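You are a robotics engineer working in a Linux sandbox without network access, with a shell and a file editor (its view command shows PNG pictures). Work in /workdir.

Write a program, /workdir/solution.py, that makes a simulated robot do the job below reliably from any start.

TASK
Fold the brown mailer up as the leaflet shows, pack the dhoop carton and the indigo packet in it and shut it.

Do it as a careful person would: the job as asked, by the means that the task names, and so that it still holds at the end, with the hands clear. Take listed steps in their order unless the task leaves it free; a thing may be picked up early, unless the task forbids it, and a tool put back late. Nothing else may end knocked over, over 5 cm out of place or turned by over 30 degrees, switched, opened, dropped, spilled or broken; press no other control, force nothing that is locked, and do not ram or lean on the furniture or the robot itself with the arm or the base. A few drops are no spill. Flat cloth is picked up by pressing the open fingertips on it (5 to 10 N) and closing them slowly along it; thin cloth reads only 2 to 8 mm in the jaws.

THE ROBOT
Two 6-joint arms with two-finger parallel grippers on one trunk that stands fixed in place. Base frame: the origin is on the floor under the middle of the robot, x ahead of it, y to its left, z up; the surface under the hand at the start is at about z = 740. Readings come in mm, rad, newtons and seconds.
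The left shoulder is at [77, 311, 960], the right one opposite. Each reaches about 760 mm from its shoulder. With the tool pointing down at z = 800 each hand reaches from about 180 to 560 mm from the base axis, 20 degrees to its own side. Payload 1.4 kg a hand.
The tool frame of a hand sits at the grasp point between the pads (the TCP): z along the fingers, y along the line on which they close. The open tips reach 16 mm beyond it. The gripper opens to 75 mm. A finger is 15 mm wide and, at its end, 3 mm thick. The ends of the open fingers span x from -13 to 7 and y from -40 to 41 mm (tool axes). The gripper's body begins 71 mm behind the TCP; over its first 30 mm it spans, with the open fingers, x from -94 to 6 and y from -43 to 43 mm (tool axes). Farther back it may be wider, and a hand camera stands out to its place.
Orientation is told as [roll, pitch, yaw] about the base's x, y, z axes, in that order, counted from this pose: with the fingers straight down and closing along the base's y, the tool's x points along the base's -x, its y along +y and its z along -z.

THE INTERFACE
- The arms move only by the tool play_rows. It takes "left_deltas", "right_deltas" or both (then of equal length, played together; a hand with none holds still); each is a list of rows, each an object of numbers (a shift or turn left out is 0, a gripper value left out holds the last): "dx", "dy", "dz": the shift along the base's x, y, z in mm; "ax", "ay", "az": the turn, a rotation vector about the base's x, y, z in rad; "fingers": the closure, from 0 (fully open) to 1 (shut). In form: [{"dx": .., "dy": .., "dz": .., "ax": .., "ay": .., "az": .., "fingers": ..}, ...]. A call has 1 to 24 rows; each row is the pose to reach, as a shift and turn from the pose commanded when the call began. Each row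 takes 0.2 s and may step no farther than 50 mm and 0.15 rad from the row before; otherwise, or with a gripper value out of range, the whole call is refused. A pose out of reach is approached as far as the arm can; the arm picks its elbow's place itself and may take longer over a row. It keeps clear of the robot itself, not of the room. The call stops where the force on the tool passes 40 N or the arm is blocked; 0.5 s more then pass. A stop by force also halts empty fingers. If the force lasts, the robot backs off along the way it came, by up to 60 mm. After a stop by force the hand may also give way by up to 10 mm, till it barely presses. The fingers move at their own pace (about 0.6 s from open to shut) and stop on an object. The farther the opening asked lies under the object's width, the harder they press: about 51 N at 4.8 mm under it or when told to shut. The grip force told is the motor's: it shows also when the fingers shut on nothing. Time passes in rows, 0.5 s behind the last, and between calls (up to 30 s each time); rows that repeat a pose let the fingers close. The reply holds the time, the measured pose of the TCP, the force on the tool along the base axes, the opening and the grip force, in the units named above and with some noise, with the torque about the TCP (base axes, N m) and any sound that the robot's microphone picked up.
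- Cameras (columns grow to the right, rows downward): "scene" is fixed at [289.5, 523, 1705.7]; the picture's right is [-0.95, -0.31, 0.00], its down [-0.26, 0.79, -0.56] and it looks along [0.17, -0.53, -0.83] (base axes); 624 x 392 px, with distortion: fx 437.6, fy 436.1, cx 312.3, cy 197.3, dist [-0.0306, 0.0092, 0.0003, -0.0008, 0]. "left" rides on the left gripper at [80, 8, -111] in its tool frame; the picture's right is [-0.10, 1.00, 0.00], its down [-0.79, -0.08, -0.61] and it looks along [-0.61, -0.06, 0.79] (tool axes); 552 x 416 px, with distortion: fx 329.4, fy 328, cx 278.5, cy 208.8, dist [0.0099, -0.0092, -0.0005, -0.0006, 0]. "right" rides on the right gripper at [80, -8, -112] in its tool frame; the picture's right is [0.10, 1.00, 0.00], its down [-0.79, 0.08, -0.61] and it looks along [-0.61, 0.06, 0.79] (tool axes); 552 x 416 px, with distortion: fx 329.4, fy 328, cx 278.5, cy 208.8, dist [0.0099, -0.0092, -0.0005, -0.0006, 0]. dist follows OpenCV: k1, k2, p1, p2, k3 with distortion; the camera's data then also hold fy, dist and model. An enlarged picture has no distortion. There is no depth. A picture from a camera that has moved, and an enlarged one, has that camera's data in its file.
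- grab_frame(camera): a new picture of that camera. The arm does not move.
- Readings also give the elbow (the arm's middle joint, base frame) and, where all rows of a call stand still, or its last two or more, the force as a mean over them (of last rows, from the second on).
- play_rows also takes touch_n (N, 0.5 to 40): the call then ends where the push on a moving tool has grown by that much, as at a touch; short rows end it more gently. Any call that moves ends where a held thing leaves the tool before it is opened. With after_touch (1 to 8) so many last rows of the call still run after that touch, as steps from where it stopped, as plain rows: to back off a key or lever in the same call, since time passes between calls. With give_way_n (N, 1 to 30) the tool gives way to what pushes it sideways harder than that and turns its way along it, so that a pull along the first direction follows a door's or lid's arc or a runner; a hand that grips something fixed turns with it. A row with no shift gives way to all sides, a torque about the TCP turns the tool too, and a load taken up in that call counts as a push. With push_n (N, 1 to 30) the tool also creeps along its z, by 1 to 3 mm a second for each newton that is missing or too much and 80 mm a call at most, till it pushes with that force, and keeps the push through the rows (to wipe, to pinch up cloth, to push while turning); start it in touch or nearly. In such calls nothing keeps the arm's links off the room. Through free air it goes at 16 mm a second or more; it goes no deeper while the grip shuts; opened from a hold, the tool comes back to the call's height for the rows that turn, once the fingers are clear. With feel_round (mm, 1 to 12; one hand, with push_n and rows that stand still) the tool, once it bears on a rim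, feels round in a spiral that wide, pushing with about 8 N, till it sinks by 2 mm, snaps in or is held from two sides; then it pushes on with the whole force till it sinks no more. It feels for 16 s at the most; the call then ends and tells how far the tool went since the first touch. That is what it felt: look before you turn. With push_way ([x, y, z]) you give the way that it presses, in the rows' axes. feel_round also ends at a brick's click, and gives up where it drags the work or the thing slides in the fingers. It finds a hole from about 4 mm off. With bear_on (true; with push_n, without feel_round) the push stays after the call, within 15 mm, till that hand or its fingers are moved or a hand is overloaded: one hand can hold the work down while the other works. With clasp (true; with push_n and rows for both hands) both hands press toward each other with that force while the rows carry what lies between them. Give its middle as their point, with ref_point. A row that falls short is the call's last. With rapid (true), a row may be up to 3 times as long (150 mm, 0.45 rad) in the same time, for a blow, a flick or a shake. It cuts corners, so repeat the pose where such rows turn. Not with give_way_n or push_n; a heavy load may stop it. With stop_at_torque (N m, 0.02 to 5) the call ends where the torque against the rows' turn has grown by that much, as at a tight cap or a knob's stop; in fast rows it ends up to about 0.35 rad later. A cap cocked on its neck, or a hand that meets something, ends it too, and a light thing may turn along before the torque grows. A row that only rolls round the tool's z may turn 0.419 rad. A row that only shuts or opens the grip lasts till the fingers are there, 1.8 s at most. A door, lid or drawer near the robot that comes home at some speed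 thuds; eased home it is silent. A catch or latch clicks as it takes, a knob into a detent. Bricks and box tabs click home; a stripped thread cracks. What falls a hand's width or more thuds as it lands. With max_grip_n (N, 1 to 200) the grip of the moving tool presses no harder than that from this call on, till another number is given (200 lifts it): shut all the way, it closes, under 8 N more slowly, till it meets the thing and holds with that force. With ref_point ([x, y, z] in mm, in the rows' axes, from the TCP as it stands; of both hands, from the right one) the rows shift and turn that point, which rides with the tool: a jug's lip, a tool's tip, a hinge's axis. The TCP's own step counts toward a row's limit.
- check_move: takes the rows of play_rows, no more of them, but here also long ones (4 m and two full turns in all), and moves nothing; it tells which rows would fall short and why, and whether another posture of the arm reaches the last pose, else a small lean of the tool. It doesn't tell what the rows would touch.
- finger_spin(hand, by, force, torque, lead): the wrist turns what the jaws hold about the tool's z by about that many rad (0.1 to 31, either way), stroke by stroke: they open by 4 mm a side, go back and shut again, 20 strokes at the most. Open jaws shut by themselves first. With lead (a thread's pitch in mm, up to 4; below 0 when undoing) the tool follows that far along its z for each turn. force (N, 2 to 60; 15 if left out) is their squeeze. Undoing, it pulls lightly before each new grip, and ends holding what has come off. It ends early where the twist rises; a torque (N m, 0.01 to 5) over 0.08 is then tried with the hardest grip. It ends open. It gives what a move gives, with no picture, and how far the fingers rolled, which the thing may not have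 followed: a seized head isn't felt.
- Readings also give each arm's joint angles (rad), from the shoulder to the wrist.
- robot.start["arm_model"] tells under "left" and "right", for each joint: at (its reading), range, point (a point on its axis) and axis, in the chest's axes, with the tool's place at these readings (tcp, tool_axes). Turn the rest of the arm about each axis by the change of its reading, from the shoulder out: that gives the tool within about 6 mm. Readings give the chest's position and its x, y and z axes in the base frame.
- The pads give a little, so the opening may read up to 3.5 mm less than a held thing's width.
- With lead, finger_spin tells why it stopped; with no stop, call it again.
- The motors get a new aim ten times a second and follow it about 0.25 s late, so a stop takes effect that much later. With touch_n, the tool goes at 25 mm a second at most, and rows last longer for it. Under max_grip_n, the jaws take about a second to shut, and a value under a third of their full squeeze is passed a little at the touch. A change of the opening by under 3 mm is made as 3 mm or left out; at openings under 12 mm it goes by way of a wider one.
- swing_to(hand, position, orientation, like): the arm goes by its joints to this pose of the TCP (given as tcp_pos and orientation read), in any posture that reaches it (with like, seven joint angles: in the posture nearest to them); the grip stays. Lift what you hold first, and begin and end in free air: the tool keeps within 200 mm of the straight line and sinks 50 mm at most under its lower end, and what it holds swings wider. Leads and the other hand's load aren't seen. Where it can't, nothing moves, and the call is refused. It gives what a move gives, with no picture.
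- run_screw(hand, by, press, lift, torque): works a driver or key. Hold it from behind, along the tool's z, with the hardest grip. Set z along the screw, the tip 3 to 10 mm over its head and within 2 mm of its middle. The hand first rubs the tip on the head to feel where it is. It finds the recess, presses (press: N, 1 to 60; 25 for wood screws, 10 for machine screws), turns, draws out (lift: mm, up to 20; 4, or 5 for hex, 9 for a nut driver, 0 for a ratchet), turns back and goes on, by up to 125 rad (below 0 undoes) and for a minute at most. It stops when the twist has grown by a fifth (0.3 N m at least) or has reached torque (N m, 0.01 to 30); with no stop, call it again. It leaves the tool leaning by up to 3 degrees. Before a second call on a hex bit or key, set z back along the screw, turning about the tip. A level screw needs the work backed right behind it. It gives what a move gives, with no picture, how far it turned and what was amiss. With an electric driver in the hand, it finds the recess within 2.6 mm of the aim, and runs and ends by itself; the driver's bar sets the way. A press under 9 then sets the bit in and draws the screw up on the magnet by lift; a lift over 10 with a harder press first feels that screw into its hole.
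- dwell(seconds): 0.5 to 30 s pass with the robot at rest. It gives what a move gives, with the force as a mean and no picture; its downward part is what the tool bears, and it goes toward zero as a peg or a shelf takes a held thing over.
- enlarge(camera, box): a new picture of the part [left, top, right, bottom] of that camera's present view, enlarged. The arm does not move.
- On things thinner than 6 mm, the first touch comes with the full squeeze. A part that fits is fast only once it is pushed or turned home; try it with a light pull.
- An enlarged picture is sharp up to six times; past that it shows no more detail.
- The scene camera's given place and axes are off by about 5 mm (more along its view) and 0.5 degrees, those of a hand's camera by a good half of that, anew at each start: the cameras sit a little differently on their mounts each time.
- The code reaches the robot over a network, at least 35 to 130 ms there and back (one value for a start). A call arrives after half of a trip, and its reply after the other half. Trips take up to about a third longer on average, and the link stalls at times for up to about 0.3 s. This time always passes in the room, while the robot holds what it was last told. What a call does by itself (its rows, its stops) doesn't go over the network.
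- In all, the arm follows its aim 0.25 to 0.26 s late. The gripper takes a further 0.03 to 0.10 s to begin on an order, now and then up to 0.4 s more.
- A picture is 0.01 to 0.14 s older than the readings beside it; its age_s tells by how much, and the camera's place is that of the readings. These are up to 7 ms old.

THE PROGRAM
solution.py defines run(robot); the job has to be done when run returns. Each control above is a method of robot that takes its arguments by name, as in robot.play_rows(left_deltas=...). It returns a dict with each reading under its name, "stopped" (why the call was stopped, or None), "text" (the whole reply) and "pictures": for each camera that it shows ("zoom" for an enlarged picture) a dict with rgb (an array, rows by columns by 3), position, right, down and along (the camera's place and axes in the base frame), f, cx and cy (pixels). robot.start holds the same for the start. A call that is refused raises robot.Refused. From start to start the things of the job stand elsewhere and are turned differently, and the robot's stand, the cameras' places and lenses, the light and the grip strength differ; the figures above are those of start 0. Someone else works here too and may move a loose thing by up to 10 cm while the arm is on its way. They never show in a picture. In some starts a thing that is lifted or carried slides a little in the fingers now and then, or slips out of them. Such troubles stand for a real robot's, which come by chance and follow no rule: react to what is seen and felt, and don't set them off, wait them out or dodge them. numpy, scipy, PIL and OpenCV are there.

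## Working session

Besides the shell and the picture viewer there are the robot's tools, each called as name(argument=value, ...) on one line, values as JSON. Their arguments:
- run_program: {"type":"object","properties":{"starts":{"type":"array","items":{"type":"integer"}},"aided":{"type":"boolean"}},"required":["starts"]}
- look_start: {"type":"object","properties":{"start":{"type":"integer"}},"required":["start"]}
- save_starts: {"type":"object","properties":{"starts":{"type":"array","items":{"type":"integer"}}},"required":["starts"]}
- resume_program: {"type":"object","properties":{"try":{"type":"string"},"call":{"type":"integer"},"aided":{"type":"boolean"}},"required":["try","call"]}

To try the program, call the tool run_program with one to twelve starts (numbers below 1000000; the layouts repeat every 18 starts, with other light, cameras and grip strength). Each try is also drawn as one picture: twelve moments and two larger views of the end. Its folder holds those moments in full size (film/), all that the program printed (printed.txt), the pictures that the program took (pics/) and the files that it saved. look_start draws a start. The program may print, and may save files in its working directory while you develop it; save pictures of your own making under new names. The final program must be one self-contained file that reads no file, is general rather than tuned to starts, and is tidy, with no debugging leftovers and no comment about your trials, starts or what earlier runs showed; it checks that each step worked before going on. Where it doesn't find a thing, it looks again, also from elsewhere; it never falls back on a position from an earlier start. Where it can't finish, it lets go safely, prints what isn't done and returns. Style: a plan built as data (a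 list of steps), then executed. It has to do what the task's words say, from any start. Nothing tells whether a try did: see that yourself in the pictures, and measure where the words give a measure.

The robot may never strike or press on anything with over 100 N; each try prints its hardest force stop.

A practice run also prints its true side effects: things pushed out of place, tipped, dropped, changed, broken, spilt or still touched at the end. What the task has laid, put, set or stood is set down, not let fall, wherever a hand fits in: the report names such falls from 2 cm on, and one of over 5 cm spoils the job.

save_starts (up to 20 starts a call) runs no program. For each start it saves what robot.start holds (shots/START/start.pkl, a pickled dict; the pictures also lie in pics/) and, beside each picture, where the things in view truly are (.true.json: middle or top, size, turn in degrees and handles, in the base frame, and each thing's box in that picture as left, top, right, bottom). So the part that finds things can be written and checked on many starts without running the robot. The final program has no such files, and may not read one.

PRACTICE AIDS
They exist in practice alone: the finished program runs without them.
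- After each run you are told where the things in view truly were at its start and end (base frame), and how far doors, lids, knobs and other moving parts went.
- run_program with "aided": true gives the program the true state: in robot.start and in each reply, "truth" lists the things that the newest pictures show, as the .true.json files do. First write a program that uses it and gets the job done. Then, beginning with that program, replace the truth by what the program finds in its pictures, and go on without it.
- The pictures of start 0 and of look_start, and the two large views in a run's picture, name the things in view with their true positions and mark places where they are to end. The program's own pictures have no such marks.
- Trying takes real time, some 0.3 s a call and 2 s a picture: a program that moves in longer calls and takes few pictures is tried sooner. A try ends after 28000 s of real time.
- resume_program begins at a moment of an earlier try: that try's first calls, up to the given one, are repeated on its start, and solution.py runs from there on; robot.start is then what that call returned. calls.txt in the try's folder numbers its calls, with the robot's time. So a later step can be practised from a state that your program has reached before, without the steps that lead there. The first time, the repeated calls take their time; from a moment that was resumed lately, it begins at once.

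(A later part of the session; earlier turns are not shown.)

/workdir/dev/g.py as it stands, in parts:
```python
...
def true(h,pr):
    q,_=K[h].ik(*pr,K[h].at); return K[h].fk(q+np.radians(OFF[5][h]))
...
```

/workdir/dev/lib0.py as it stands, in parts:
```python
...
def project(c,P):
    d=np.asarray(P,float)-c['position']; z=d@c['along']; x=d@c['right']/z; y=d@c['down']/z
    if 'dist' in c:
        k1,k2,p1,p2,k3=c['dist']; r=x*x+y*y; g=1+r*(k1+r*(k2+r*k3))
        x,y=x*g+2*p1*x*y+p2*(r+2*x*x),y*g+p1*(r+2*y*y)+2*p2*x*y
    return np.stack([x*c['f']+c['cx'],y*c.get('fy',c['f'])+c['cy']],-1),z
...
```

View /workdir/runs/050_start5/film.png

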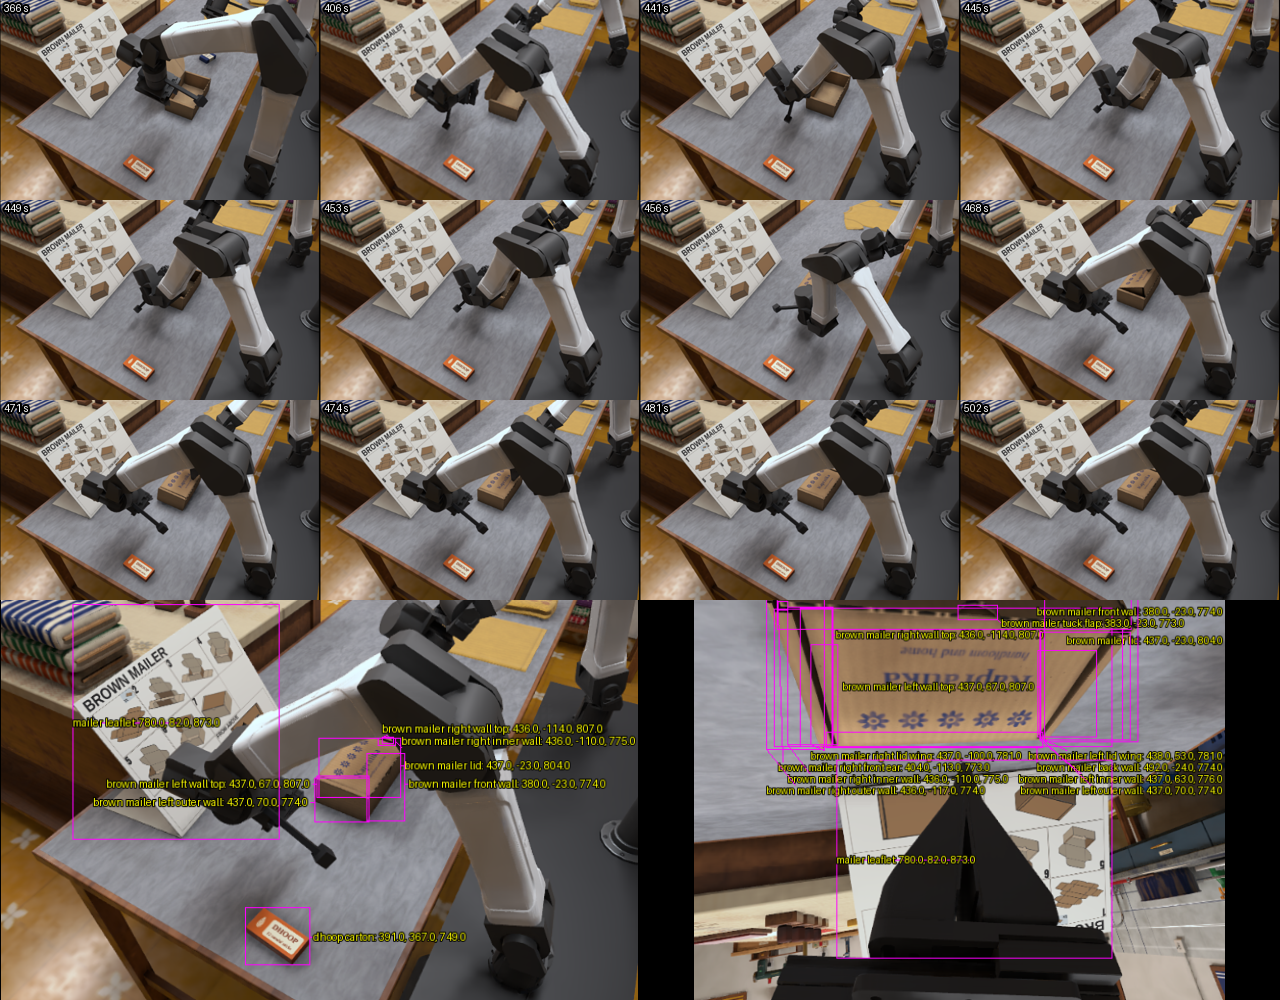

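```bash
cd /workdir
python3 - <<'E'
import json,pickle,glob,numpy as np
for s in range(18):
    T={}
    for f in glob.glob(f'shots/{s}/**/*.true.json',recursive=True):
        d=json.load(open(f)); d=d if isinstance(d,list) else d.get('things',d)
        for t in d: T[t['name']]=t
    if s==0: print(T['mailer leaflet']); print(T['dhoop carton']); print([k for k in T if 'brown' not in k])
    g=lambda n:(tuple(int(x) for x in T[n]['centre']),int(T[n]['yaw'])) if n in T else None
    st=pickle.load(open(f'shots/{s}/start.pkl','rb'))
    print(s,g('brown mailer'),g('dhoop carton'),g('indigo packet'),g('mailer leaflet'),np.round(st['chest position']),np.round(st['pictures']['scene']['position']))
E
cat dev/box.py dev/blank.py dev/cal.py dev/cal2.py
```

```text
def _m(half): return half+[(u,-v) for u,v in half[::-1] if v]
PANELS={'floor':(None,None,None,_m([(-56.4,93.3),(56.4,93.3)])),
 'front wall':('floor',(-56.4,0),(-1,0),_m([(-111,0),(-113,6),(-117,9.5),(-121.4,10.5),(-121.4,90),(-56.4,90)])),
 'back wall':('floor',(56.4,0),(1,0),_m([(56.4,90),(121.5,90)])),
 'lid':('back wall',(121.5,0),(1,0),_m([(121.5,82.2),(230.8,82.2)])),
 'tuck flap':('lid',(230.8,0),(1,0),_m([(230.8,77),(266,77),(274.5,75.3),(281.5,70.6),(286.3,63.5),(288,55)]))}
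for _n,_s in(('left',1),('right',-1)):
    for _k,_p,_v,_P in(('front ear','front wall',90,[(-119.4,90),(-117.5,117),(-103.5,141.5),(-63,141.5),(-59.3,137.5),(-59.3,90)]),
        ('back ear','back wall',90,[(119.4,90),(117.5,117),(103.5,141.5),(63,141.5),(59.3,137.5),(59.3,90)]),
        ('lid wing','lid',82.2,[(123.5,82.2),(125,91),(129,101),(135.5,110),(144,118.5),(155,127.5),(169.5,137.5),(203.5,137.5),(222.8,82.2)]),
        ('outer wall','floor',93.3,[(-57.5,93.3),(-57.5,158.4),(57.5,158.4),(57.5,93.3)]),
        ('wall top',_n+' outer wall',158.4,[(-53.3,158.4),(-53.1,165.1),(53.1,165.1),(53.3,158.4)]),
        ('inner wall',_n+' wall top',165.1,[(-53.1,165.1),(-50.5,226.5),(50.5,226.5),(53.1,165.1)])):
        PANELS[_n+' '+_k]=(_p,(0,_s*_v),(0,_s),[(u,_s*v) for u,v in _P])
def frames(ang):
    R=cv2.Rodrigues(A(0,np.radians(ang.get('pitch',0.)),0))[0]; c=A(56.4*np.sign(ang.get('pitch',1.)),0,1.5)
    F={'floor':(R,c-R@c+A(ang.get('du',0),ang.get('dv',0),ang.get('dz',0)))}
    for n,(par,h,d,_) in PANELS.items():
        if par:
            R=cv2.Rodrigues(A(d[1],-d[0],0)*np.radians(ang.get(n,0.)))[0]; h=A(*h,1.5); Rp,tp=F[par]
            F[n]=(Rp@R,Rp@(h-R@h)+tp)
    return F
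def on(ang,n,u,v,z=0.):
    R,t=frames(ang)[n]; return R@A(u,v,z)+t
import numpy as np, cv2
# half outline (v>=0) of the flat blank, from the front notch to the tuck flap
HALF=[(-111,0),(-113,6),(-117,9.5),(-121.4,10.5),(-121.4,90),(-119.4,90),(-117.5,117),(-103.5,141.5),(-63,141.5),(-59.3,137.5),(-59.3,90),None,
 (-57.5,97),(-57.5,158.4),(-53.3,158.4),(-50.5,226.5),(50.5,226.5),(53.3,158.4),(57.5,158.4),(57.5,97),None,
 (59.3,90),(59.3,137.5),(63,141.5),(103.5,141.5),(117.5,117),(119.4,90),None,(123.5,82.2),(125,91),(129,101),(135.5,110),(144,118.5),(155,127.5),(169.5,137.5),(203.5,137.5),(222.8,82.2),(229.5,82.2),(229.5,77),(266,77),(274.5,75.3),(281.5,70.6),(286.3,63.5),(288,55),(288,0)]
def outline(step=4):
    P=[];N=[]
    segs=[(a,b) for a,b in zip(HALF,HALF[1:]) if a and b]
    for u0,u1 in((17.5,41.5),(-41.5,-17.5)):
        pass
    for a,b in segs:
        a=np.array(a,float);b=np.array(b,float);L=np.linalg.norm(b-a)
        if L<7: continue
        if abs(abs(a[0])-58.4)<1.2 and abs(abs(b[0])-58.4)<1.2 and max(a[1],b[1])<159:
            if max(a[1],b[1])<150: continue
            a[1]=max(a[1],143);b[1]=max(b[1],143);L=np.linalg.norm(b-a)
        n=max(1,int(L/step)); t=(b-a)/L
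        for i in range(n):
            p=a+(b-a)*(i+.5)/n
            for s in(1,-1): P.append((p[0],s*p[1],0)); N.append((-t[1],s*t[0],0))
    return np.array(P),np.array(N)
import sys; sys.path.insert(0,'dev')
from lib0 import *; from blank import *
from scipy.ndimage import map_coordinates
from scipy.optimize import least_squares
def cardness(rgb):
    f=cv2.GaussianBlur(rgb.astype('f'),(0,0),0.7); r,g,b=f[...,0],f[...,1],f[...,2]
    s=(r-b)/(r+b+8); h=(g-b)/(np.maximum(r-b,1))
    return (r-b), (s>0.12)&(s<0.40)&(h>0.42)&(h<0.78)&(r>60), f.sum(2)
def moved(c,x,about):
    R=rv(x[3:]); d=dict(c); d['position']=R@(c['position']-about)+about+x[:3]
    for k in('right','down','along'): d[k]=R@c[k]
    return d
def ortho(c):
    M=Rot.from_matrix(np.array([c['right'],c['down'],c['along']]).T).as_matrix(); d=dict(c); d['right'],d['down'],d['along']=M.T; return d
def fit(pic,P,N,tcp,dbg=None):
    pic=ortho(pic); y,m,lum=cardness(pic['rgb']); H,W=y.shape; x=np.zeros(6)
    dark=cv2.dilate((lum<150).astype('u1'),np.ones((1,1)))
    dark=cv2.dilate(cv2.morphologyEx(dark,cv2.MORPH_OPEN,np.ones((7,7))),np.ones((7,7)))
    for rad in(30,20,12,6,3,3):
        c=moved(pic,x,tcp); a,_=project(c,P); n=project(c,P+N)[0]-a; n/=np.linalg.norm(n,axis=1)[:,None]
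        t=project(c,P+np.cross(N,[0,0,1]))[0]-a; nn=np.c_[t[:,1],-t[:,0]]; nn/=np.linalg.norm(nn,axis=1)[:,None]; n=nn*np.sign((nn*n).sum(1))[:,None]
        s=np.arange(-rad-3,rad+3.1,.5); Q=a[:,None]+s[None,:,None]*n[:,None]; co=[Q[...,1],Q[...,0]]
        Y=map_coordinates(y,co,order=1); M=map_coordinates(m.astype('f'),co,order=1); Dk=map_coordinates(dark.astype('f'),co,order=1,cval=1)
        G=(Y[:,4:-8]-Y[:,8:-4])*(M[:,:-12]>.5)*(M[:,12:]<.5)*(Dk[:,6:-6]<.1); ss=s[6:-6]
        k=(G*np.exp(-.5*(ss/rad)**2)).argmax(1); I=np.arange(len(k)); ok=(G[I,k]>15)&(k>0)&(k<len(ss)-1); k=k.clip(1,len(ss)-2)
        g0,g1,g2=G[I,k-1],G[I,k],G[I,k+1]; d=ss[k]+.25*np.clip((g0-g2)/np.minimum(g0-2*g1+g2,-1e-6),-1,1)
        T=a+d[:,None]*n
        f=lambda x:np.r_[((project(moved(pic,x,tcp),P[ok])[0]-T[ok])*n[ok]).sum(1),x[:3]/30,x[3:]/.3]
        r=least_squares(f,x,loss='cauchy',f_scale=rad/6); x=r.x
    if dbg is not None:
        im=pic['rgb'][...,::-1].copy()
        for p,o in zip(project(moved(pic,x,tcp),P)[0],ok): cv2.circle(im,tuple(map(int,p.clip(-99,999))),1,(0,255,0) if o else (0,0,255),-1)
        cv2.imwrite(dbg,im)
    e=r.fun[:-6]; J=r.jac
    return x,ok.sum(),np.median(abs(e)),np.sqrt(np.diag(np.linalg.inv(J.T@J)))*.5
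def mailer_frame(T):
    K={'left inner wall':(0,165.1),'right inner wall':(0,-165.1),'left wall top':(0,158.4),'right wall top':(0,-158.4),'tuck flap':(230.8,0),'lid':(121.5,0),'left outer wall':(0,93.3),'right outer wall':(0,-93.3),'front wall':(-56.4,0),'back wall':(56.4,0)}
    a=np.array([K[k] for k in K if k in T]); b=np.array([T[k]['pivot'][:2] for k in K if k in T])
    za=(a-a.mean(0))@[1,1j]; zb=(b-b.mean(0))@[1,1j]; th=np.angle((zb*za.conj()).sum()); R=Rz(np.degrees(th))
    return np.r_[b.mean(0)-R[:2,:2]@a.mean(0),742.8],R
if __name__=='__main__':
    out={}
    for d in sys.argv[1:]:
        Z=pickle.load(open(d+'/cal.pkl','rb')); o,R=mailer_frame(Z['truth']); P,N=outline(); P=P@R.T+o; N=N@R.T
        for i,s in enumerate(Z['D']):
            x,n,e,sd=fit(s['pic'],P,N,s['read'][0],f'/tmp/c{i:02d}.png'); s['x']=x; s['n']=n; s['sd']=sd; s['e']=e
            if d==sys.argv[-1]: print(s['h'][0],n,round(e,2),x[:3].round(1),np.degrees(x[3:]).round(1),'cmd-read',(s['cmd'][0]-s['read'][0]).round(1))
            s['pic'].pop('rgb')
        out[d]=Z
    pickle.dump(out,open('/tmp/calout.pkl','wb'))
import sys; sys.path.insert(0,'dev')
from lib0 import *
from scipy.optimize import least_squares
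np.set_printoptions(suppress=True,linewidth=200,precision=2)
O=pickle.load(open('/tmp/calout.pkl','rb'))
def grav(k,q):
    p,R,P,X,F=k.chain(q)
    C=[(P[1]+P[2])/2,(P[2]+P[3])/2,P[4],P[5],p+R@A(-35,0,-85)]; M=[1.47,.98,.47,.4,.7]; first=[1,2,3,4,5]
    t=np.zeros(6)
    for c,m,f in zip(C,M,first):
        for j in range(f+1): t[j]+=np.cross((c-P[j])/1000,[0,0,-9.81*m])@X[j]
    return t
for d,Z in O.items():
  for h in('left','right'):
    k=Kin(Z['model'][h],A(0,0,960.2)); D=[s for s in Z['D'] if s['h']==h and s['n']>100]
    e=np.array([np.r_[k.fk(s['q'])[0]-s['read'][0],np.degrees(logR(k.fk(s['q'])[1]@s['read'][1].T))] for s in D])
    G=[grav(k,s['q']) for s in D]; Js=[k.jac(s['q']) for s in D]
    for mode in(0,1,2):
        rows=[];y=[]
        for s,g,(p,R,J) in zip(D,G,Js):
            cam=R@A(80,0,-111); Mx=np.zeros((6,6)); Mx[:3,:3]=R; Mx[3:,3:]=R; Mx[:3,3:]=np.cross(R.T,-cam).T
            B=np.zeros((6,3)); B[0,0]=B[1,1]=1; B[:,2]=np.r_[np.cross([0,0,1],p-A(400,0,0)),0,0,1]
            rows.append(np.hstack([J,Mx,B,J*g*(mode>0),J*np.tanh(g/.1)*(mode>1)])); y.append(s['x'])
        W=A(1,1,1,200,200,200); Am=np.vstack([r*W[:,None] for r in rows]); Y=np.concatenate([v*W for v in y])
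        sd=np.r_[[.05]*6,[3]*3,[.006]*3,.4,.4,.003,[.02]*6,[.02]*6]
        x=np.linalg.solve(Am.T@Am+np.diag(.5/sd**2),Am.T@Y); r=((Y-Am@x).reshape(-1,6)/W); r[:,3:]*=57.3
        print(d[9:],h[0],mode,'res',r.std(0),'off',np.degrees(x[:6]),'cam',x[6:9],np.degrees(x[9:12]), *(('cmp',np.degrees(x[16:21])) if mode else ()),*(('bl',np.degrees(x[22:27])) if mode>1 else ()))
print('fk-read',e.std(0), np.array(G).mean(0))Traceback (most recent call last):
  File "<stdin>", line 7, in <module>
KeyError: 'mailer leaflet'
```

```bash
cd /workdir && cat dev/dry.py dev/geo.py dev/fitcol.py dev/scan.py dev/mont.py; cat dev/e3.py | head -40; ls runs/050_start5 runs/050_start5/pics | head -30; du -sh runs; df -h /workdir | tail -1
```

```text
import sys,os,json; sys.path.insert(0,'/workdir/dev')
from geo import *
n=sys.argv[1]; st=pickle.load(open(f'/workdir/shots/{n}/start.pkl','rb')); st['truth']=json.load(open(f'/workdir/shots/{n}/pics/000_scene.true.json'))['things']
show=sys.argv[2:]; ims=[]
class Fake:
    Refused=Exception; dry=True
    def __init__(s):
        s.start=st; s.r=dict(st); s.K={h:Kin(st['arm_model'][h],A(0,0,960.2)) for h in('left','right')}; s.q={h:s.K[h].at for h in s.K}; s.n=0; s.w={h:75 for h in s.K}; s.T={}; s.tag=''
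    def way(s,b,tag,W,ang):
        """W: hand -> (p,R,fingers) true tool pose in the box frame"""
        s.tag=tag
        for h,(p,R,f) in W.items():
            if f is not None: s.w[h]=75*(1-f)
            s.T[h]=(p,R,s.w[h])
        msg=[]
        for h in s.T:
            c=[x for x in clear(*s.T[h],ang) if x[0]<4][:2]
            if c: msg.append(h[0]+' '+', '.join('%s/%s %.0f'%(g,n,d) for d,g,n in c))
        if len(s.T)==2:
            from scipy.spatial import cKDTree
            P=[cl(w)[0]@R.T+p for p,R,w in s.T.values()]; d=cKDTree(P[0]).query(P[1])[0].min()
            if d<25: msg.append('hands %.0f'%d)
        if msg: print(' ',tag,' | '.join(msg))
        if tag in show: ims.append(draw(list(s.T.values()),ang)); cv2.putText(ims[-1],tag,(5,15),0,.5,(0,0,0))
    def play_rows(s,**k):
        s.n+=1; H=[h for h in s.K if h+'_deltas' in k]; base={h:(np.array(s.r[h+'_tcp_pos']),from_rpy(s.r[h+'_orientation'])) for h in H}; s.r=dict(s.r); w=[1e9,0,1e9,1e9,None,None]
        for i in range(len(k[H[0]+'_deltas'])):
            for h in H:
                d=k[h+'_deltas'][i]; p=base[h][0]+[d.get(x,0) for x in('dx','dy','dz')]; R=rv([d.get(x,0) for x in('ax','ay','az')])@base[h][1]
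                s.q[h],e=s.K[h].ik(p,R,s.q[h]); w[1]=max(w[1],e); s.r[h+'_tcp_pos']=p; s.r[h+'_orientation']=to_rpy(R); s.r[h+'_joint angles']=np.insert(s.q[h],2,0)
                m=np.degrees(np.minimum(s.q[h]-s.K[h].rng[:,0],s.K[h].rng[:,1]-s.q[h]))
                if m.min()<w[3]: w[3]=m.min(); w[5]=h[0]+'j%d'%(m.argmin()+1)
            (a,ra,ga),(c,rc,gc)=[spheres(s.K[h],s.q[h]) for h in s.K]; D=np.linalg.norm(a[:,None]-c[None],axis=2)-ra[:,None]-rc[None]
            if D.min()<w[0]: w[0]=D.min(); i,j=np.unravel_index(D.argmin(),D.shape); w[4]=(int(ga[i]),int(gc[j]))
            for a,r in((a,ra),(c,rc)):
                d=np.stack([a[:,0]-164,np.maximum(a[:,2]-862,781-a[:,2])],1); w[2]=min(w[2],(np.linalg.norm(np.maximum(d,0),axis=1)+np.minimum(d.max(1),0)-r).min())
        if w[0]<15 or w[1]>1 or w[2]<8 or w[3]<3: print('call',s.n,s.tag,'arms %.0f ik %.0f body %.0f lim %.0f'%tuple(w[:4]),*w[4:])
        return s.r
    def place(s,cmd):
        for h,(p,R) in cmd.items():
            s.r[h+'_tcp_pos']=p; s.r[h+'_orientation']=to_rpy(R)
            az=np.arctan2(p[1]-(300 if h=='left' else -300),p[0]-60); s.q[h]=s.K[h].ik(p,R,A(az,1.2,1.2,.8,0,0))[0]; s.r[h+'_joint angles']=np.insert(s.q[h],2,0)
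    def dwell(s,**k): s.n+=1; return s.r
    def grab_frame(s,camera): s.n+=1; return {'pictures':st['pictures'],'truth':st['truth']}
    def enlarge(s,camera,box): s.n+=1; return {'pictures':{'zoom':st['pictures'][camera]}}
os.makedirs('/tmp/dry',exist_ok=True); os.chdir('/tmp/dry'); open('log.txt','w')
g={}; exec(open('/workdir/solution.py').read(),g); f=Fake(); g['run'](f); print('calls',f.n); os.system('grep IK log.txt | head -5')
if ims: cv2.imwrite('/tmp/a.png',np.vstack(ims))
import sys; sys.path.insert(0,'/workdir/dev')
from lib0 import *
exec(open('/workdir/dev/box.py').read())
from fitcol import spheres
ZS=[16,8,0,-10,-20,-30,-40,-47,-54]; XL=np.interp(ZS,[-54,-50,-40,-20,0,16],[-94,-80,-60,-39,-21,-6]); TH=np.interp(ZS,[-54,-47,-40,-20,-10,0,16],[30,29,25,14,9.5,6,2])
def cloud(w):
    P=[];G=[]
    for s in(1,-1):
        for z,xl,th in zip(ZS,XL,TH):
            for x in np.linspace(xl,6,max(2,int((6-xl)/8))):
                for y in np.linspace(0,th,2+int(th/12)): P.append((x,s*(w/2+y),z)); G.append(('tip' if z>=0 else 'fing')+'+-'[s<0])
    def box(x0,x1,y0,y1,z0,z1,g,st=11):
        for x in np.linspace(x0,x1,2+int((x1-x0)/st)):
            for y in np.linspace(y0,y1,2+int((y1-y0)/st)):
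                for z in(z0,z1): P.append((x,y,z)); G.append(g)
    box(-94,6,-30-w/2,30+w/2,-68,-58,'plate'); box(-90,2,-45,45,-88,-70,'body'); box(67,93,-20,20,-130,-106,'cam'); box(-15,70,-10,10,-125,-116,'stalk')
    for z in range(-100,-200,-15):
        for a in np.arange(12)*np.pi/6: P.append((-44.6+31*np.cos(a),31*np.sin(a),z)); G.append('motor')
    return np.array(P),np.array(G)
_c={}
def cl(w):
    w=round(w/5)*5
    if w not in _c: _c[w]=cloud(w)
    return _c[w]
def pdist(P,poly):
    a=np.array(poly,float); b=np.roll(a,-1,0); d=b-a; q=P[:,None,:2]-a[None]
    t=np.clip((q*d).sum(2)/(d*d).sum(1),0,1); e=np.linalg.norm(q-t[...,None]*d,axis=2).min(1)
    c=((a[:,1]>P[:,1:2])!=(b[:,1]>P[:,1:2]))&(P[:,:1]<a[:,0]+(P[:,1:2]-a[:,1])*d[:,0]/np.where(d[:,1]==0,1e-9,d[:,1]))
    e[c.sum(1)%2==1]=0
    return e,P[:,2]-1.5
def clear(p,R,w,ang,skip=('tip',)):
    """least distance of the gripper (box frame) from each panel: list of (d,part,panel)"""
    P,G=cl(w); k=np.array([not g.startswith(skip) for g in G]); P=P[k]@R.T+p; G=G[k]; out=[]
    for n,(Rn,t) in frames(ang).items():
        e,z=pdist((P-t)@Rn,PANELS[n][3]); d=np.hypot(e,z)-1.5
        if w<5 and abs(Rn[:,2]@R[:,1])>.95 and abs((p-t)@Rn[:,2]-1.5)<3: d[np.char.startswith(G,'fing')]=99
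        i=d.argmin(); out.append((d[i],G[i],n))
    i=P[:,2].argmin(); out.append((P[i,2],G[i],'table'))
    return sorted(out)
def draw(items,ang,views=((-60,25),(0,0),(-90,0)),sc=1.1,size=(420,420)):
    ims=[]
    for az,el in views:
        a,e=np.radians([az,el]); f=A(np.cos(a)*np.cos(e),np.sin(a)*np.cos(e),-np.sin(e)); r=np.cross(f,A(0,0,1)) if el<89 else A(0,-1,0); r/=np.linalg.norm(r); d=np.cross(f,r)
        im=np.full((size[1],size[0],3),255,np.uint8); pr=lambda P:np.round(np.stack([(P-A(20,0,100))@r,(P-A(20,0,100))@d],-1)*sc+A(*size)/2).astype(np.int32)
        for n,(R,t) in frames(ang).items(): cv2.polylines(im,[pr(np.c_[PANELS[n][3],np.full(len(PANELS[n][3]),1.5)]@R.T+t)],True,(40,90,160),1,cv2.LINE_AA)
        for (p,R,w),c in zip(items,((200,0,0),(0,150,0))):
            for x in pr(cl(w)[0]@R.T+p): cv2.circle(im,tuple(map(int,x)),1,c,-1)
        ims.append(im)
    return np.hstack(ims)
import sys,re; sys.path.insert(0,'dev')
from lib0 import *
from scipy.optimize import least_squares
np.set_printoptions(suppress=True,linewidth=200,precision=1)
def first(t,key):
    m=re.search(r'\(row (\d+): ([^;]*); short by ([\d.]+)',t)
    return (int(m[1]),float(m[3])) if m and key in m[2] else None
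def spheres(k,q):
    p,R,P,X,F=k.chain(q); T=lambda *a:p+R@A(*a)
    ax=X[4]; w=T(-44.6,0,-166)   # j5 axis meets the tool axis
    ax=ax*np.sign((P[4]-w)@ax)
    G=[([T(0,0,10),T(-4,0,-2)],7),([T(-12,0,-22),T(-30,0,-30)],15),([T(-20,0,-55),T(-45,0,-55),T(-70,0,-60)],24),
       ([T(x,y,-76) for x in(-10,-45,-80) for y in(-28,0,28)],16),([T(-44.6,0,z) for z in(-100,-125,-150,-175)],31),
       ([T(80,0,-118)],16),([T(x,0,-120) for x in(0,20,40,60)],6),([w+ax*45,w+ax*65],32),
       ([P[3],(P[3]+w+ax*55)/2+ax*20],38),([P[3]+(P[2]-P[3])*t for t in(.15,.3,.45,.6,.8)],36)]
    return np.array([c for g,r in G for c in g]),np.array([r for g,r in G for c in g],float),np.array([i for i,(g,r) in enumerate(G) for c in g])
if __name__=='__main__':
    o,m,q0=pickle.load(open('dev/probe_arm.pkl','rb')); K={h:Kin(m[h],A(0,0,960.2)) for h in m}; D=[]
    for L,qr,t in o:
        f=first(t,'other arm')
        if not f or f[0]<2: continue
        p,R=L[f[0]-1]; q,e=K['left'].ik(p+A(0,min(f[1],14),0),R,q0['left'])
        if e>1: continue
        a,ra,ga=spheres(K['left'],q); c,rc,gc=spheres(K['right'],qr); D.append(np.linalg.norm(a[:,None]-c[None],axis=2)-ra[:,None]-rc[None])
    D=np.array(D); print(len(D),len(o)); mn=D.reshape(len(D),-1); print('raw',np.percentile(mn.min(1),[2,10,25,50,75,90,98]))
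    i=mn.argmin(1); A_,B_=ga[i//len(ga)],ga[i%len(ga)]
    for g in range(10): s=(A_==g)|(B_==g); print(g,s.sum(),np.percentile(mn.min(1)[s],[10,50,90]) if s.any() else '')
    r=least_squares(lambda x:np.r_[(D-x[ga][:,None]-x[ga][None]).reshape(len(D),-1).min(1),(x-5)*.5],np.zeros(10),loss='soft_l1',f_scale=4); print(r.x,np.percentile(r.fun[:-10],[2,10,25,50,75,90,98]))
    o,m,q0=pickle.load(open('dev/probe_body.pkl','rb')); k=Kin(m['left'],A(0,0,960.2)); out=[]
    for P,t in o[300:]:
        f=first(t,'body')
        if not f or f[0]<2: continue
        p,R=P['left'][f[0]-1]; q,e=k.ik(p+A(min(f[1],11),0,0),R,q0['left']); a,ra,ga=spheres(k,q); out.append((a,ra))
    def sd(x,a,ra):
        d=np.stack([a[:,0]-x[0],np.maximum(a[:,2]-x[2],x[1]-a[:,2])],1); return (np.linalg.norm(np.maximum(d,0),axis=1)+np.minimum(d.max(1),0)-ra).min()
    r=least_squares(lambda x:[sd(x,*s) for s in out],[150,880,920],loss='soft_l1',f_scale=3); print(len(out),r.x,np.percentile(r.fun,[2,10,25,50,75,90,98]))
import sys; sys.path.insert(0,'/workdir/dev')
from geo import *
st=pickle.load(open('/workdir/shots/5/start.pkl','rb')); K={h:Kin(st['arm_model'][h],A(0,0,960.2)) for h in('left','right')}
def margin(p,R,h='left'):
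    k=K[h]; best=-99
    az=np.arctan2(p[1]-(300 if h=='left' else -300),p[0]-60)
    for q0 in([az,1.2,1,.8,0,0],[az,1.2,1,0,0,0]):
        q,e=k.ik(np.array(p,float),R,np.clip(q0,k.rng[:,0],k.rng[:,1]))
        if e<1:
            a,r,g=spheres(k,q); d=np.stack([a[:,0]-164,np.maximum(a[:,2]-862,781-a[:,2])],1); sh=(np.linalg.norm(np.maximum(d,0),axis=1)+np.minimum(d.max(1),0)-r).min()
            return min(np.degrees(np.minimum(q-k.rng[:,0],k.rng[:,1]-q)).min(),sh)
    return best
import sys,cv2,numpy as np,os
# usage: mont.py cols scale files...
c=int(sys.argv[1]); s=float(sys.argv[2]); F=sys.argv[3:]
I=[cv2.imread(f) for f in F]
w=max(i.shape[1] for i in I); h=max(i.shape[0] for i in I)
W=np.zeros((h*((len(I)+c-1)//c),w*c,3),'u1')
for k,i in enumerate(I):
    cv2.putText(i,os.path.basename(F[k])[:-4],(4,16),0,0.55,(0,255,255),1)
    W[(k//c)*h:(k//c)*h+i.shape[0],(k%c)*w:(k%c)*w+i.shape[1]]=i
cv2.imwrite('/tmp/a.png',cv2.resize(W,None,fx=s,fy=s,interpolation=cv2.INTER_AREA if s<1 else cv2.INTER_CUBIC))
def run(robot):
    b=TBot(robot); b.setup(5,(393,37),-84)
    Rr=Rx(48)@Rz(0)@R0
    b.mv(right=[(A(20,20,120),Rr,1),(A(20,20,15),Rr,1)],hold=2)
    b.mv(right=[(A(20,20,-22),Rr,1)],hold=3); b.st('hold')
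    name='front wall'; w=40; v=40
    R=Rx(-15)@spat((1,0),70,(0,1,0)); b.ref['left']=lowtip(R,w); f=1-w/75
    b.mv(left=[(A(-128,v,100),R,f),(A(-128,v,8),R,f)],hold=2); b.st('above')
    b.mv(left=[(A(-128,v,-4),R,f)],hold=3); b.st('down')
    b.mv(left=[(A(-105,v,-1),R,f)],hold=3,v=4); b.st('in')
    for a in(5,10,15,20,30,40,50,60,70):
        t=np.radians(a+5)
        b.mv(left=[(A(-56.4-48*np.cos(t),v,48*np.sin(t)+2),R,f)],hold=1,v=4); b.grab('left'); b.st('push',name)
    b.mv(left=[(A(-100,v,90),R,f)],hold=3,v=10); b.grab('left'); b.st('back',name)
    b.r.dwell(seconds=10); b.grab('left'); b.st('wait',name)
runs/050_start5:
calls.txt
film
film.png
log.txt
pics
printed.txt
solution.py
state.pkl

runs/050_start5/pics:
351_scene.json
351_scene.png
352_scene.json
352_scene.png
354_scene.json
354_scene.png
356_right.json
356_right.png
357_scene.json
357_scene.png
359_scene.json
359_scene.png
361_scene.json
361_scene.png
363_scene.json
363_scene.png
365_scene.json
365_scene.png
367_scene.json
640M	runs
/dev/vda        252G  2.1G   80G   3% /
```

```bash
cd /workdir && python3 - <<'E'
import json,pickle,glob,numpy as np
for s in range(18):
    T={}
    for f in glob.glob(f'shots/{s}/**/*.true.json',recursive=True):
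        d=json.load(open(f))['things']
        for t in d: T[t['name']]=t
    if s==0: print(T['dhoop carton']); print([k for k in T if 'brown' not in k])
    g=lambda n:(*(int(x) for x in T[n]['centre']),int(T[n]['yaw'])) if n in T else None
    st=pickle.load(open(f'shots/{s}/start.pkl','rb'))
    print(s,g('brown mailer'),g('dhoop carton'),g('indigo packet'),g('mailer leaflet'),np.round(st['pictures']['scene']['position']).tolist(), np.round(st['left_tcp_pos']).tolist(),np.round(st['right_tcp_pos']).tolist())
E
python3 dev/mont.py 3 0.85 shots/{0,1,2,3,4,5,6,7,8}/pics/000_scene.png; cp /tmp/a.png /tmp/b.png;  python3 dev/mont.py 3 0.85 shots/{9,10,11,12,13,14,15,16,17}/pics/000_scene.png
```

```text
{'name': 'dhoop carton', 'centre': [397.0, 266.0, 749.0], 'size': [95.0, 45.0, 18.0], 'yaw': -153.0, 'tilt': 0, 'foot_top_z': [740.0, 758.0], 'box': [43, 134, 145, 218]}
['dhoop carton', 'indigo packet', 'yellow t-shirt']
0 (413, -31, 741, -110) (397, 266, 749, -153) (637, -256, 751, -96) None [290.0, 523.0, 1706.0] [269.0, 460.0, 951.0] [320.0, -538.0, 952.0]
1 (332, 98, 741, -103) (603, 239, 749, 90) (561, -287, 751, -27) None [-232.0, -647.0, 1838.0] [301.0, 556.0, 953.0] [278.0, -439.0, 1011.0]
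2 (345, 46, 741, -83) (416, 356, 749, -131) (522, -187, 751, -137) None [-525.0, 1520.0, 2126.0] [316.0, 237.0, 952.0] [356.0, -482.0, 952.0]
3 (452, 93, 741, -66) (499, 363, 749, -39) (536, -344, 751, -102) None [321.0, -632.0, 1601.0] [298.0, 558.0, 952.0] [279.0, -437.0, 1014.0]
4 (353, 71, 741, -109) (475, 373, 749, -53) (353, -294, 751, -130) None [283.0, -757.0, 1296.0] [290.0, 566.0, 953.0] [262.0, -78.0, 996.0]
5 (393, 37, 741, -84) (391, 367, 749, 173) (427, -303, 751, -109) None [138.0, 666.0, 1451.0] [344.0, 195.0, 973.0] [259.0, -86.0, 997.0]
6 (378, -69, 741, -117) (303, 172, 749, 167) (615, -457, 751, -168) None [80.0, 570.0, 1402.0] [273.0, 33.0, 952.0] [267.0, -585.0, 952.0]
7 (373, -28, 741, -92) (501, 294, 749, 176) (449, -332, 751, 78) None [15.0, 561.0, 1423.0] [310.0, 122.0, 952.0] [254.0, -476.0, 991.0]
8 (393, 162, 741, -66) (454, 437, 749, -128) (619, -247, 751, -129) None [11.0, -452.0, 1590.0] [253.0, 594.0, 952.0] [299.0, -398.0, 949.0]
9 (350, 30, 741, -109) (233, 365, 749, 153) (222, -254, 751, 40) None [-443.0, 1713.0, 2093.0] [285.0, 172.0, 1023.0] [268.0, -46.0, 952.0]
10 (333, -95, 741, -120) (526, 168, 749, -130) (453, -432, 751, 76) None [240.0, 576.0, 1585.0] [299.0, 403.0, 950.0] [257.0, -591.0, 953.0]
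11 (275, -99, 741, -75) (391, 204, 749, -109) (533, -332, 751, 0) None [142.0, 581.0, 1403.0] [270.0, 49.0, 1003.0] [373.0, -326.0, 951.0]
12 (395, 157, 741, -59) (453, 440, 749, -148) (617, -163, 751, -72) None [175.0, -530.0, 1613.0] [242.0, 598.0, 952.0] [304.0, -390.0, 949.0]
13 (398, 63, 741, -79) (610, 297, 749, -57) (539, -246, 751, -125) None [207.0, -602.0, 1409.0] [245.0, 485.0, 1007.0] [324.0, -84.0, 951.0]
14 (315, 0, 741, -69) (534, 259, 749, -6) (491, -297, 751, -77) None [-228.0, -664.0, 1908.0] [266.0, 462.0, 1018.0] [324.0, -534.0, 952.0]
15 (327, 25, 741, -65) (307, 367, 749, 95) (535, -221, 751, -108) None [218.0, 769.0, 1417.0] [289.0, 168.0, 1012.0] [351.0, -491.0, 951.0]
16 (361, -9, 741, -59) (348, 294, 749, -9) (407, -253, 751, -74) None [219.0, 662.0, 1443.0] [317.0, 104.0, 952.0] [263.0, -463.0, 992.0]
17 (380, 66, 741, -121) (471, 373, 749, -153) (461, -221, 751, 45) None [135.0, 53.0, 1815.0] [232.0, 493.0, 1020.0] [286.0, -430.0, 950.0]
```

View /tmp/b.png

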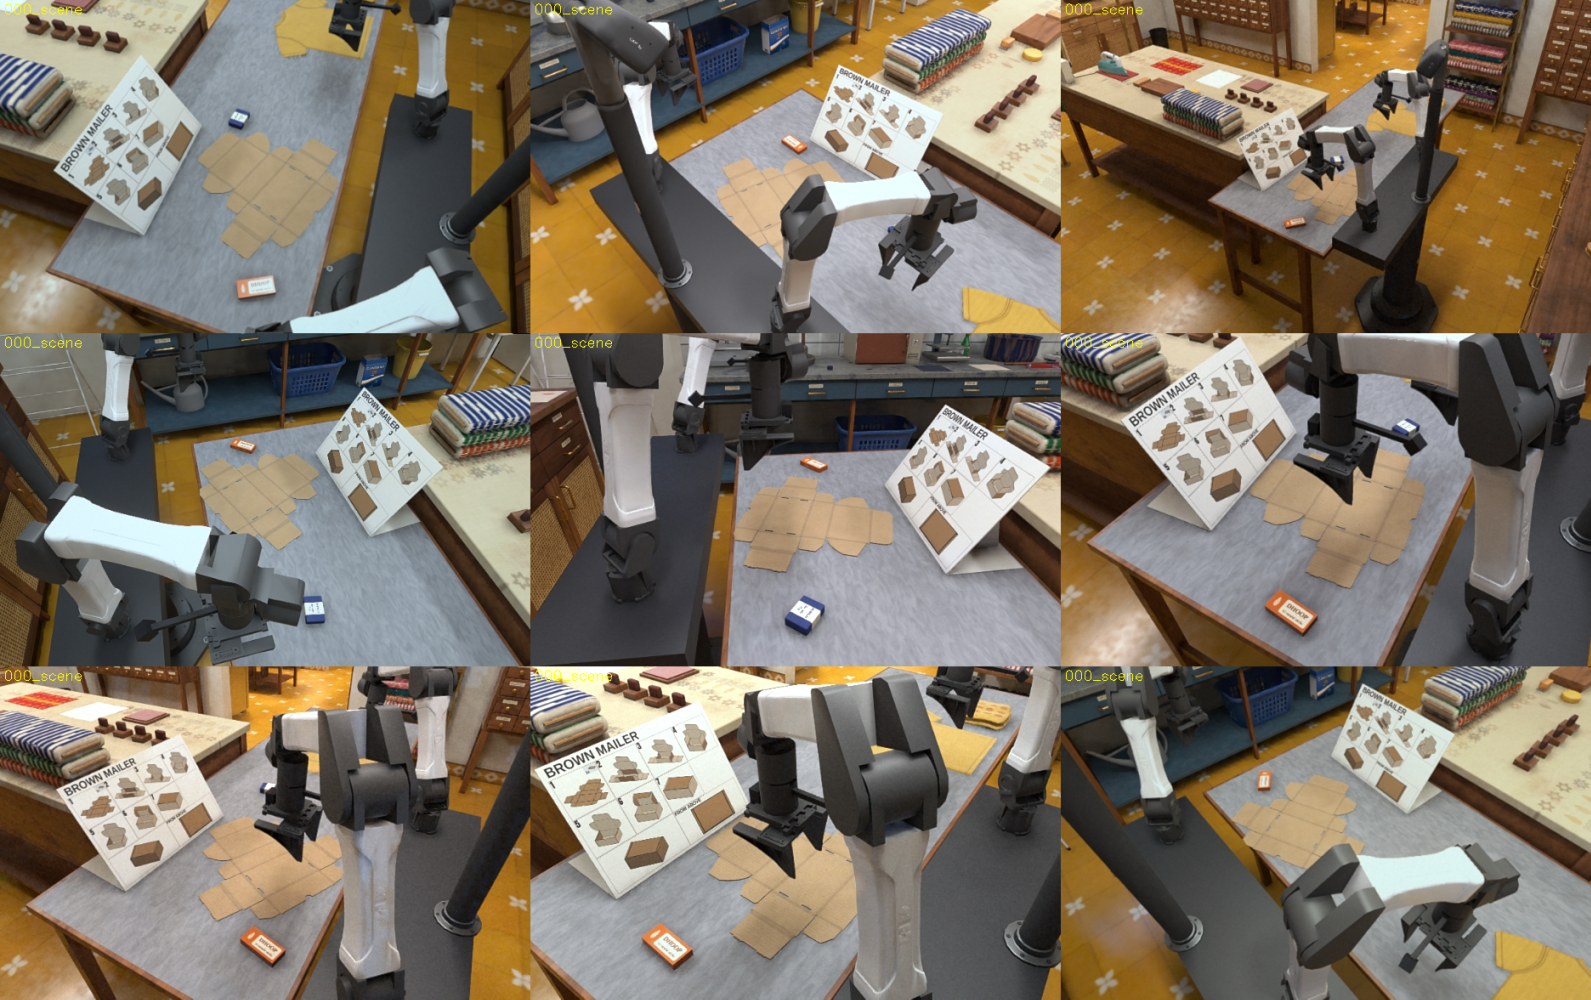

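View /tmp/a.png

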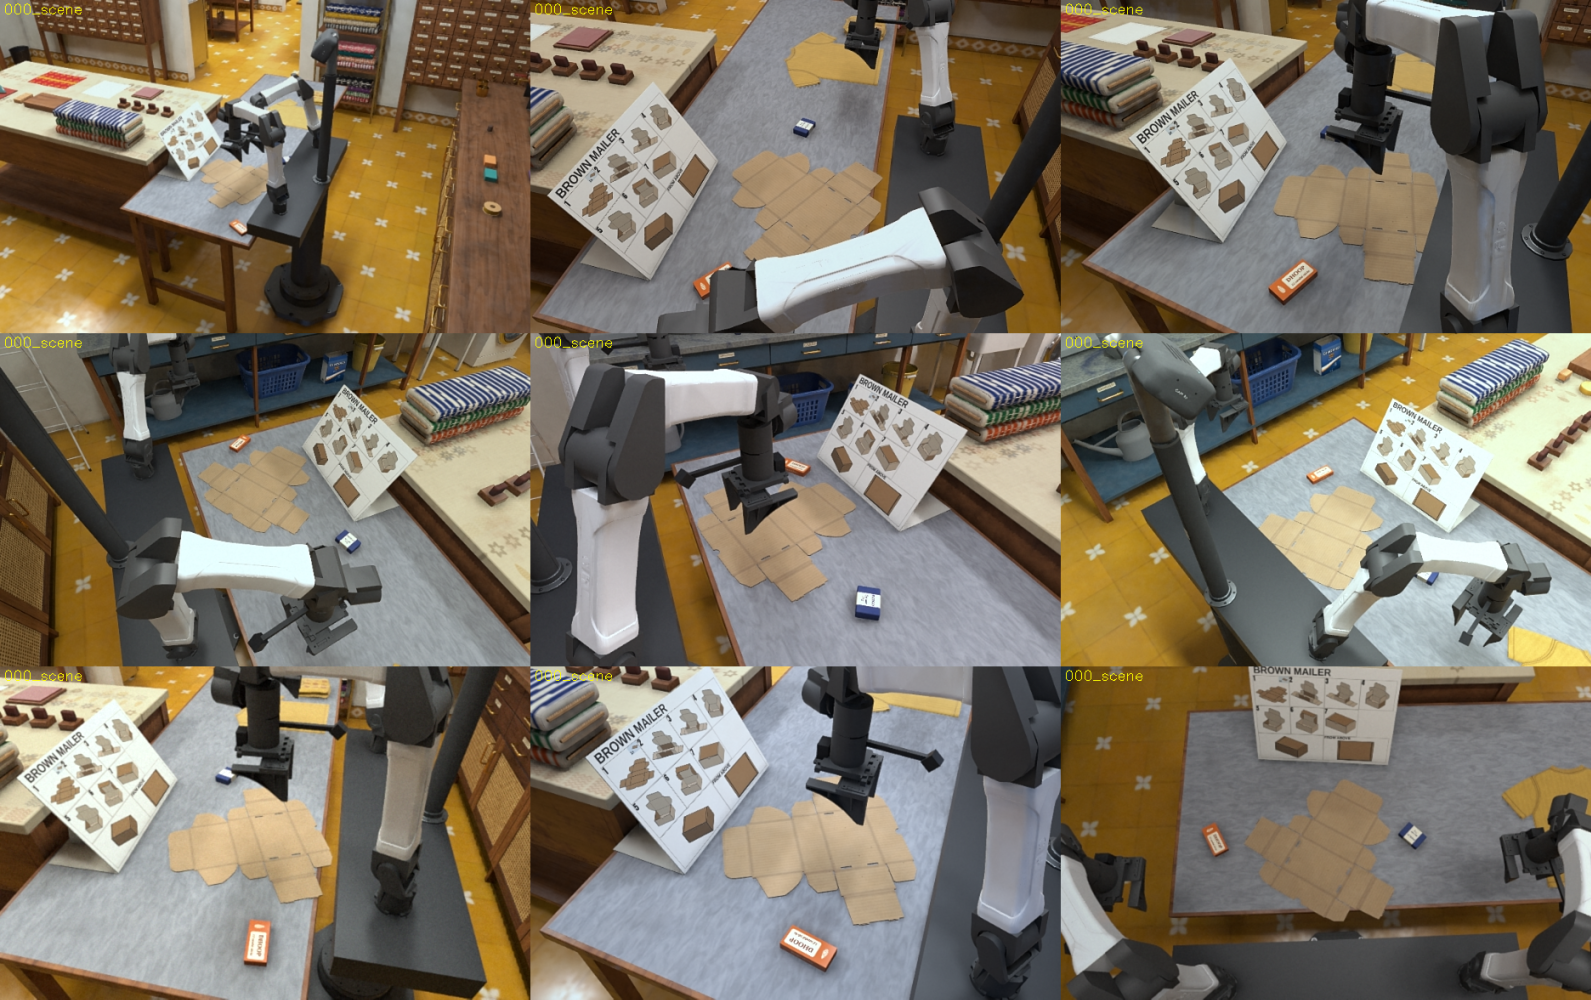

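```bash
cd /workdir && cat > /tmp/top.py <<'E'
import sys,json,pickle,glob; sys.path.insert(0,'dev')
from lib0 import *
ims=[]
X,Y=np.meshgrid(np.arange(900,50,-2.5),np.arange(650,-650,-2.5),indexing='ij')
for s in range(18):
    st=pickle.load(open(f'shots/{s}/start.pkl','rb')); c=st['pictures']['scene']
    p,z=project(c,np.stack([X,Y,0*X+740],-1)); im=cv2.remap(c['rgb'][...,::-1],p[...,0].astype('f'),p[...,1].astype('f'),cv2.INTER_LINEAR).copy()
    for x in range(100,900,100): cv2.line(im,(0,int((900-x)/2.5)),(520,int((900-x)/2.5)),(0,255,0) if x in(200,600) else (90,90,90),1)
    cv2.line(im,(260,0),(260,340),(0,255,0),1); cv2.putText(im,str(s),(4,20),0,.7,(0,255,255),2); ims.append(im)
    T={}
    for f in glob.glob(f'shots/{s}/**/*.true.json',recursive=True):
        for t in json.load(open(f))['things']: T[t['name']]=t
    if 'yellow t-shirt' in T: print(s,T['yellow t-shirt']['centre'],T['yellow t-shirt'].get('yaw'))
cv2.imwrite('/tmp/a.png',np.vstack([np.hstack(ims[i:i+3]) for i in range(0,18,3)]))
E
python3 /tmp/top.py
```

```text
0 [494.0, -860.0, 742.0] None
1 [444.0, -760.0, 742.0] None
8 [494.0, -710.0, 742.0] None
10 [444.0, -910.0, 742.0] None
12 [444.0, -760.0, 742.0] None
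14 [444.0, -810.0, 742.0] None
15 [445.0, -760.0, 742.0] None
17 [494.0, -760.0, 742.0] None
```

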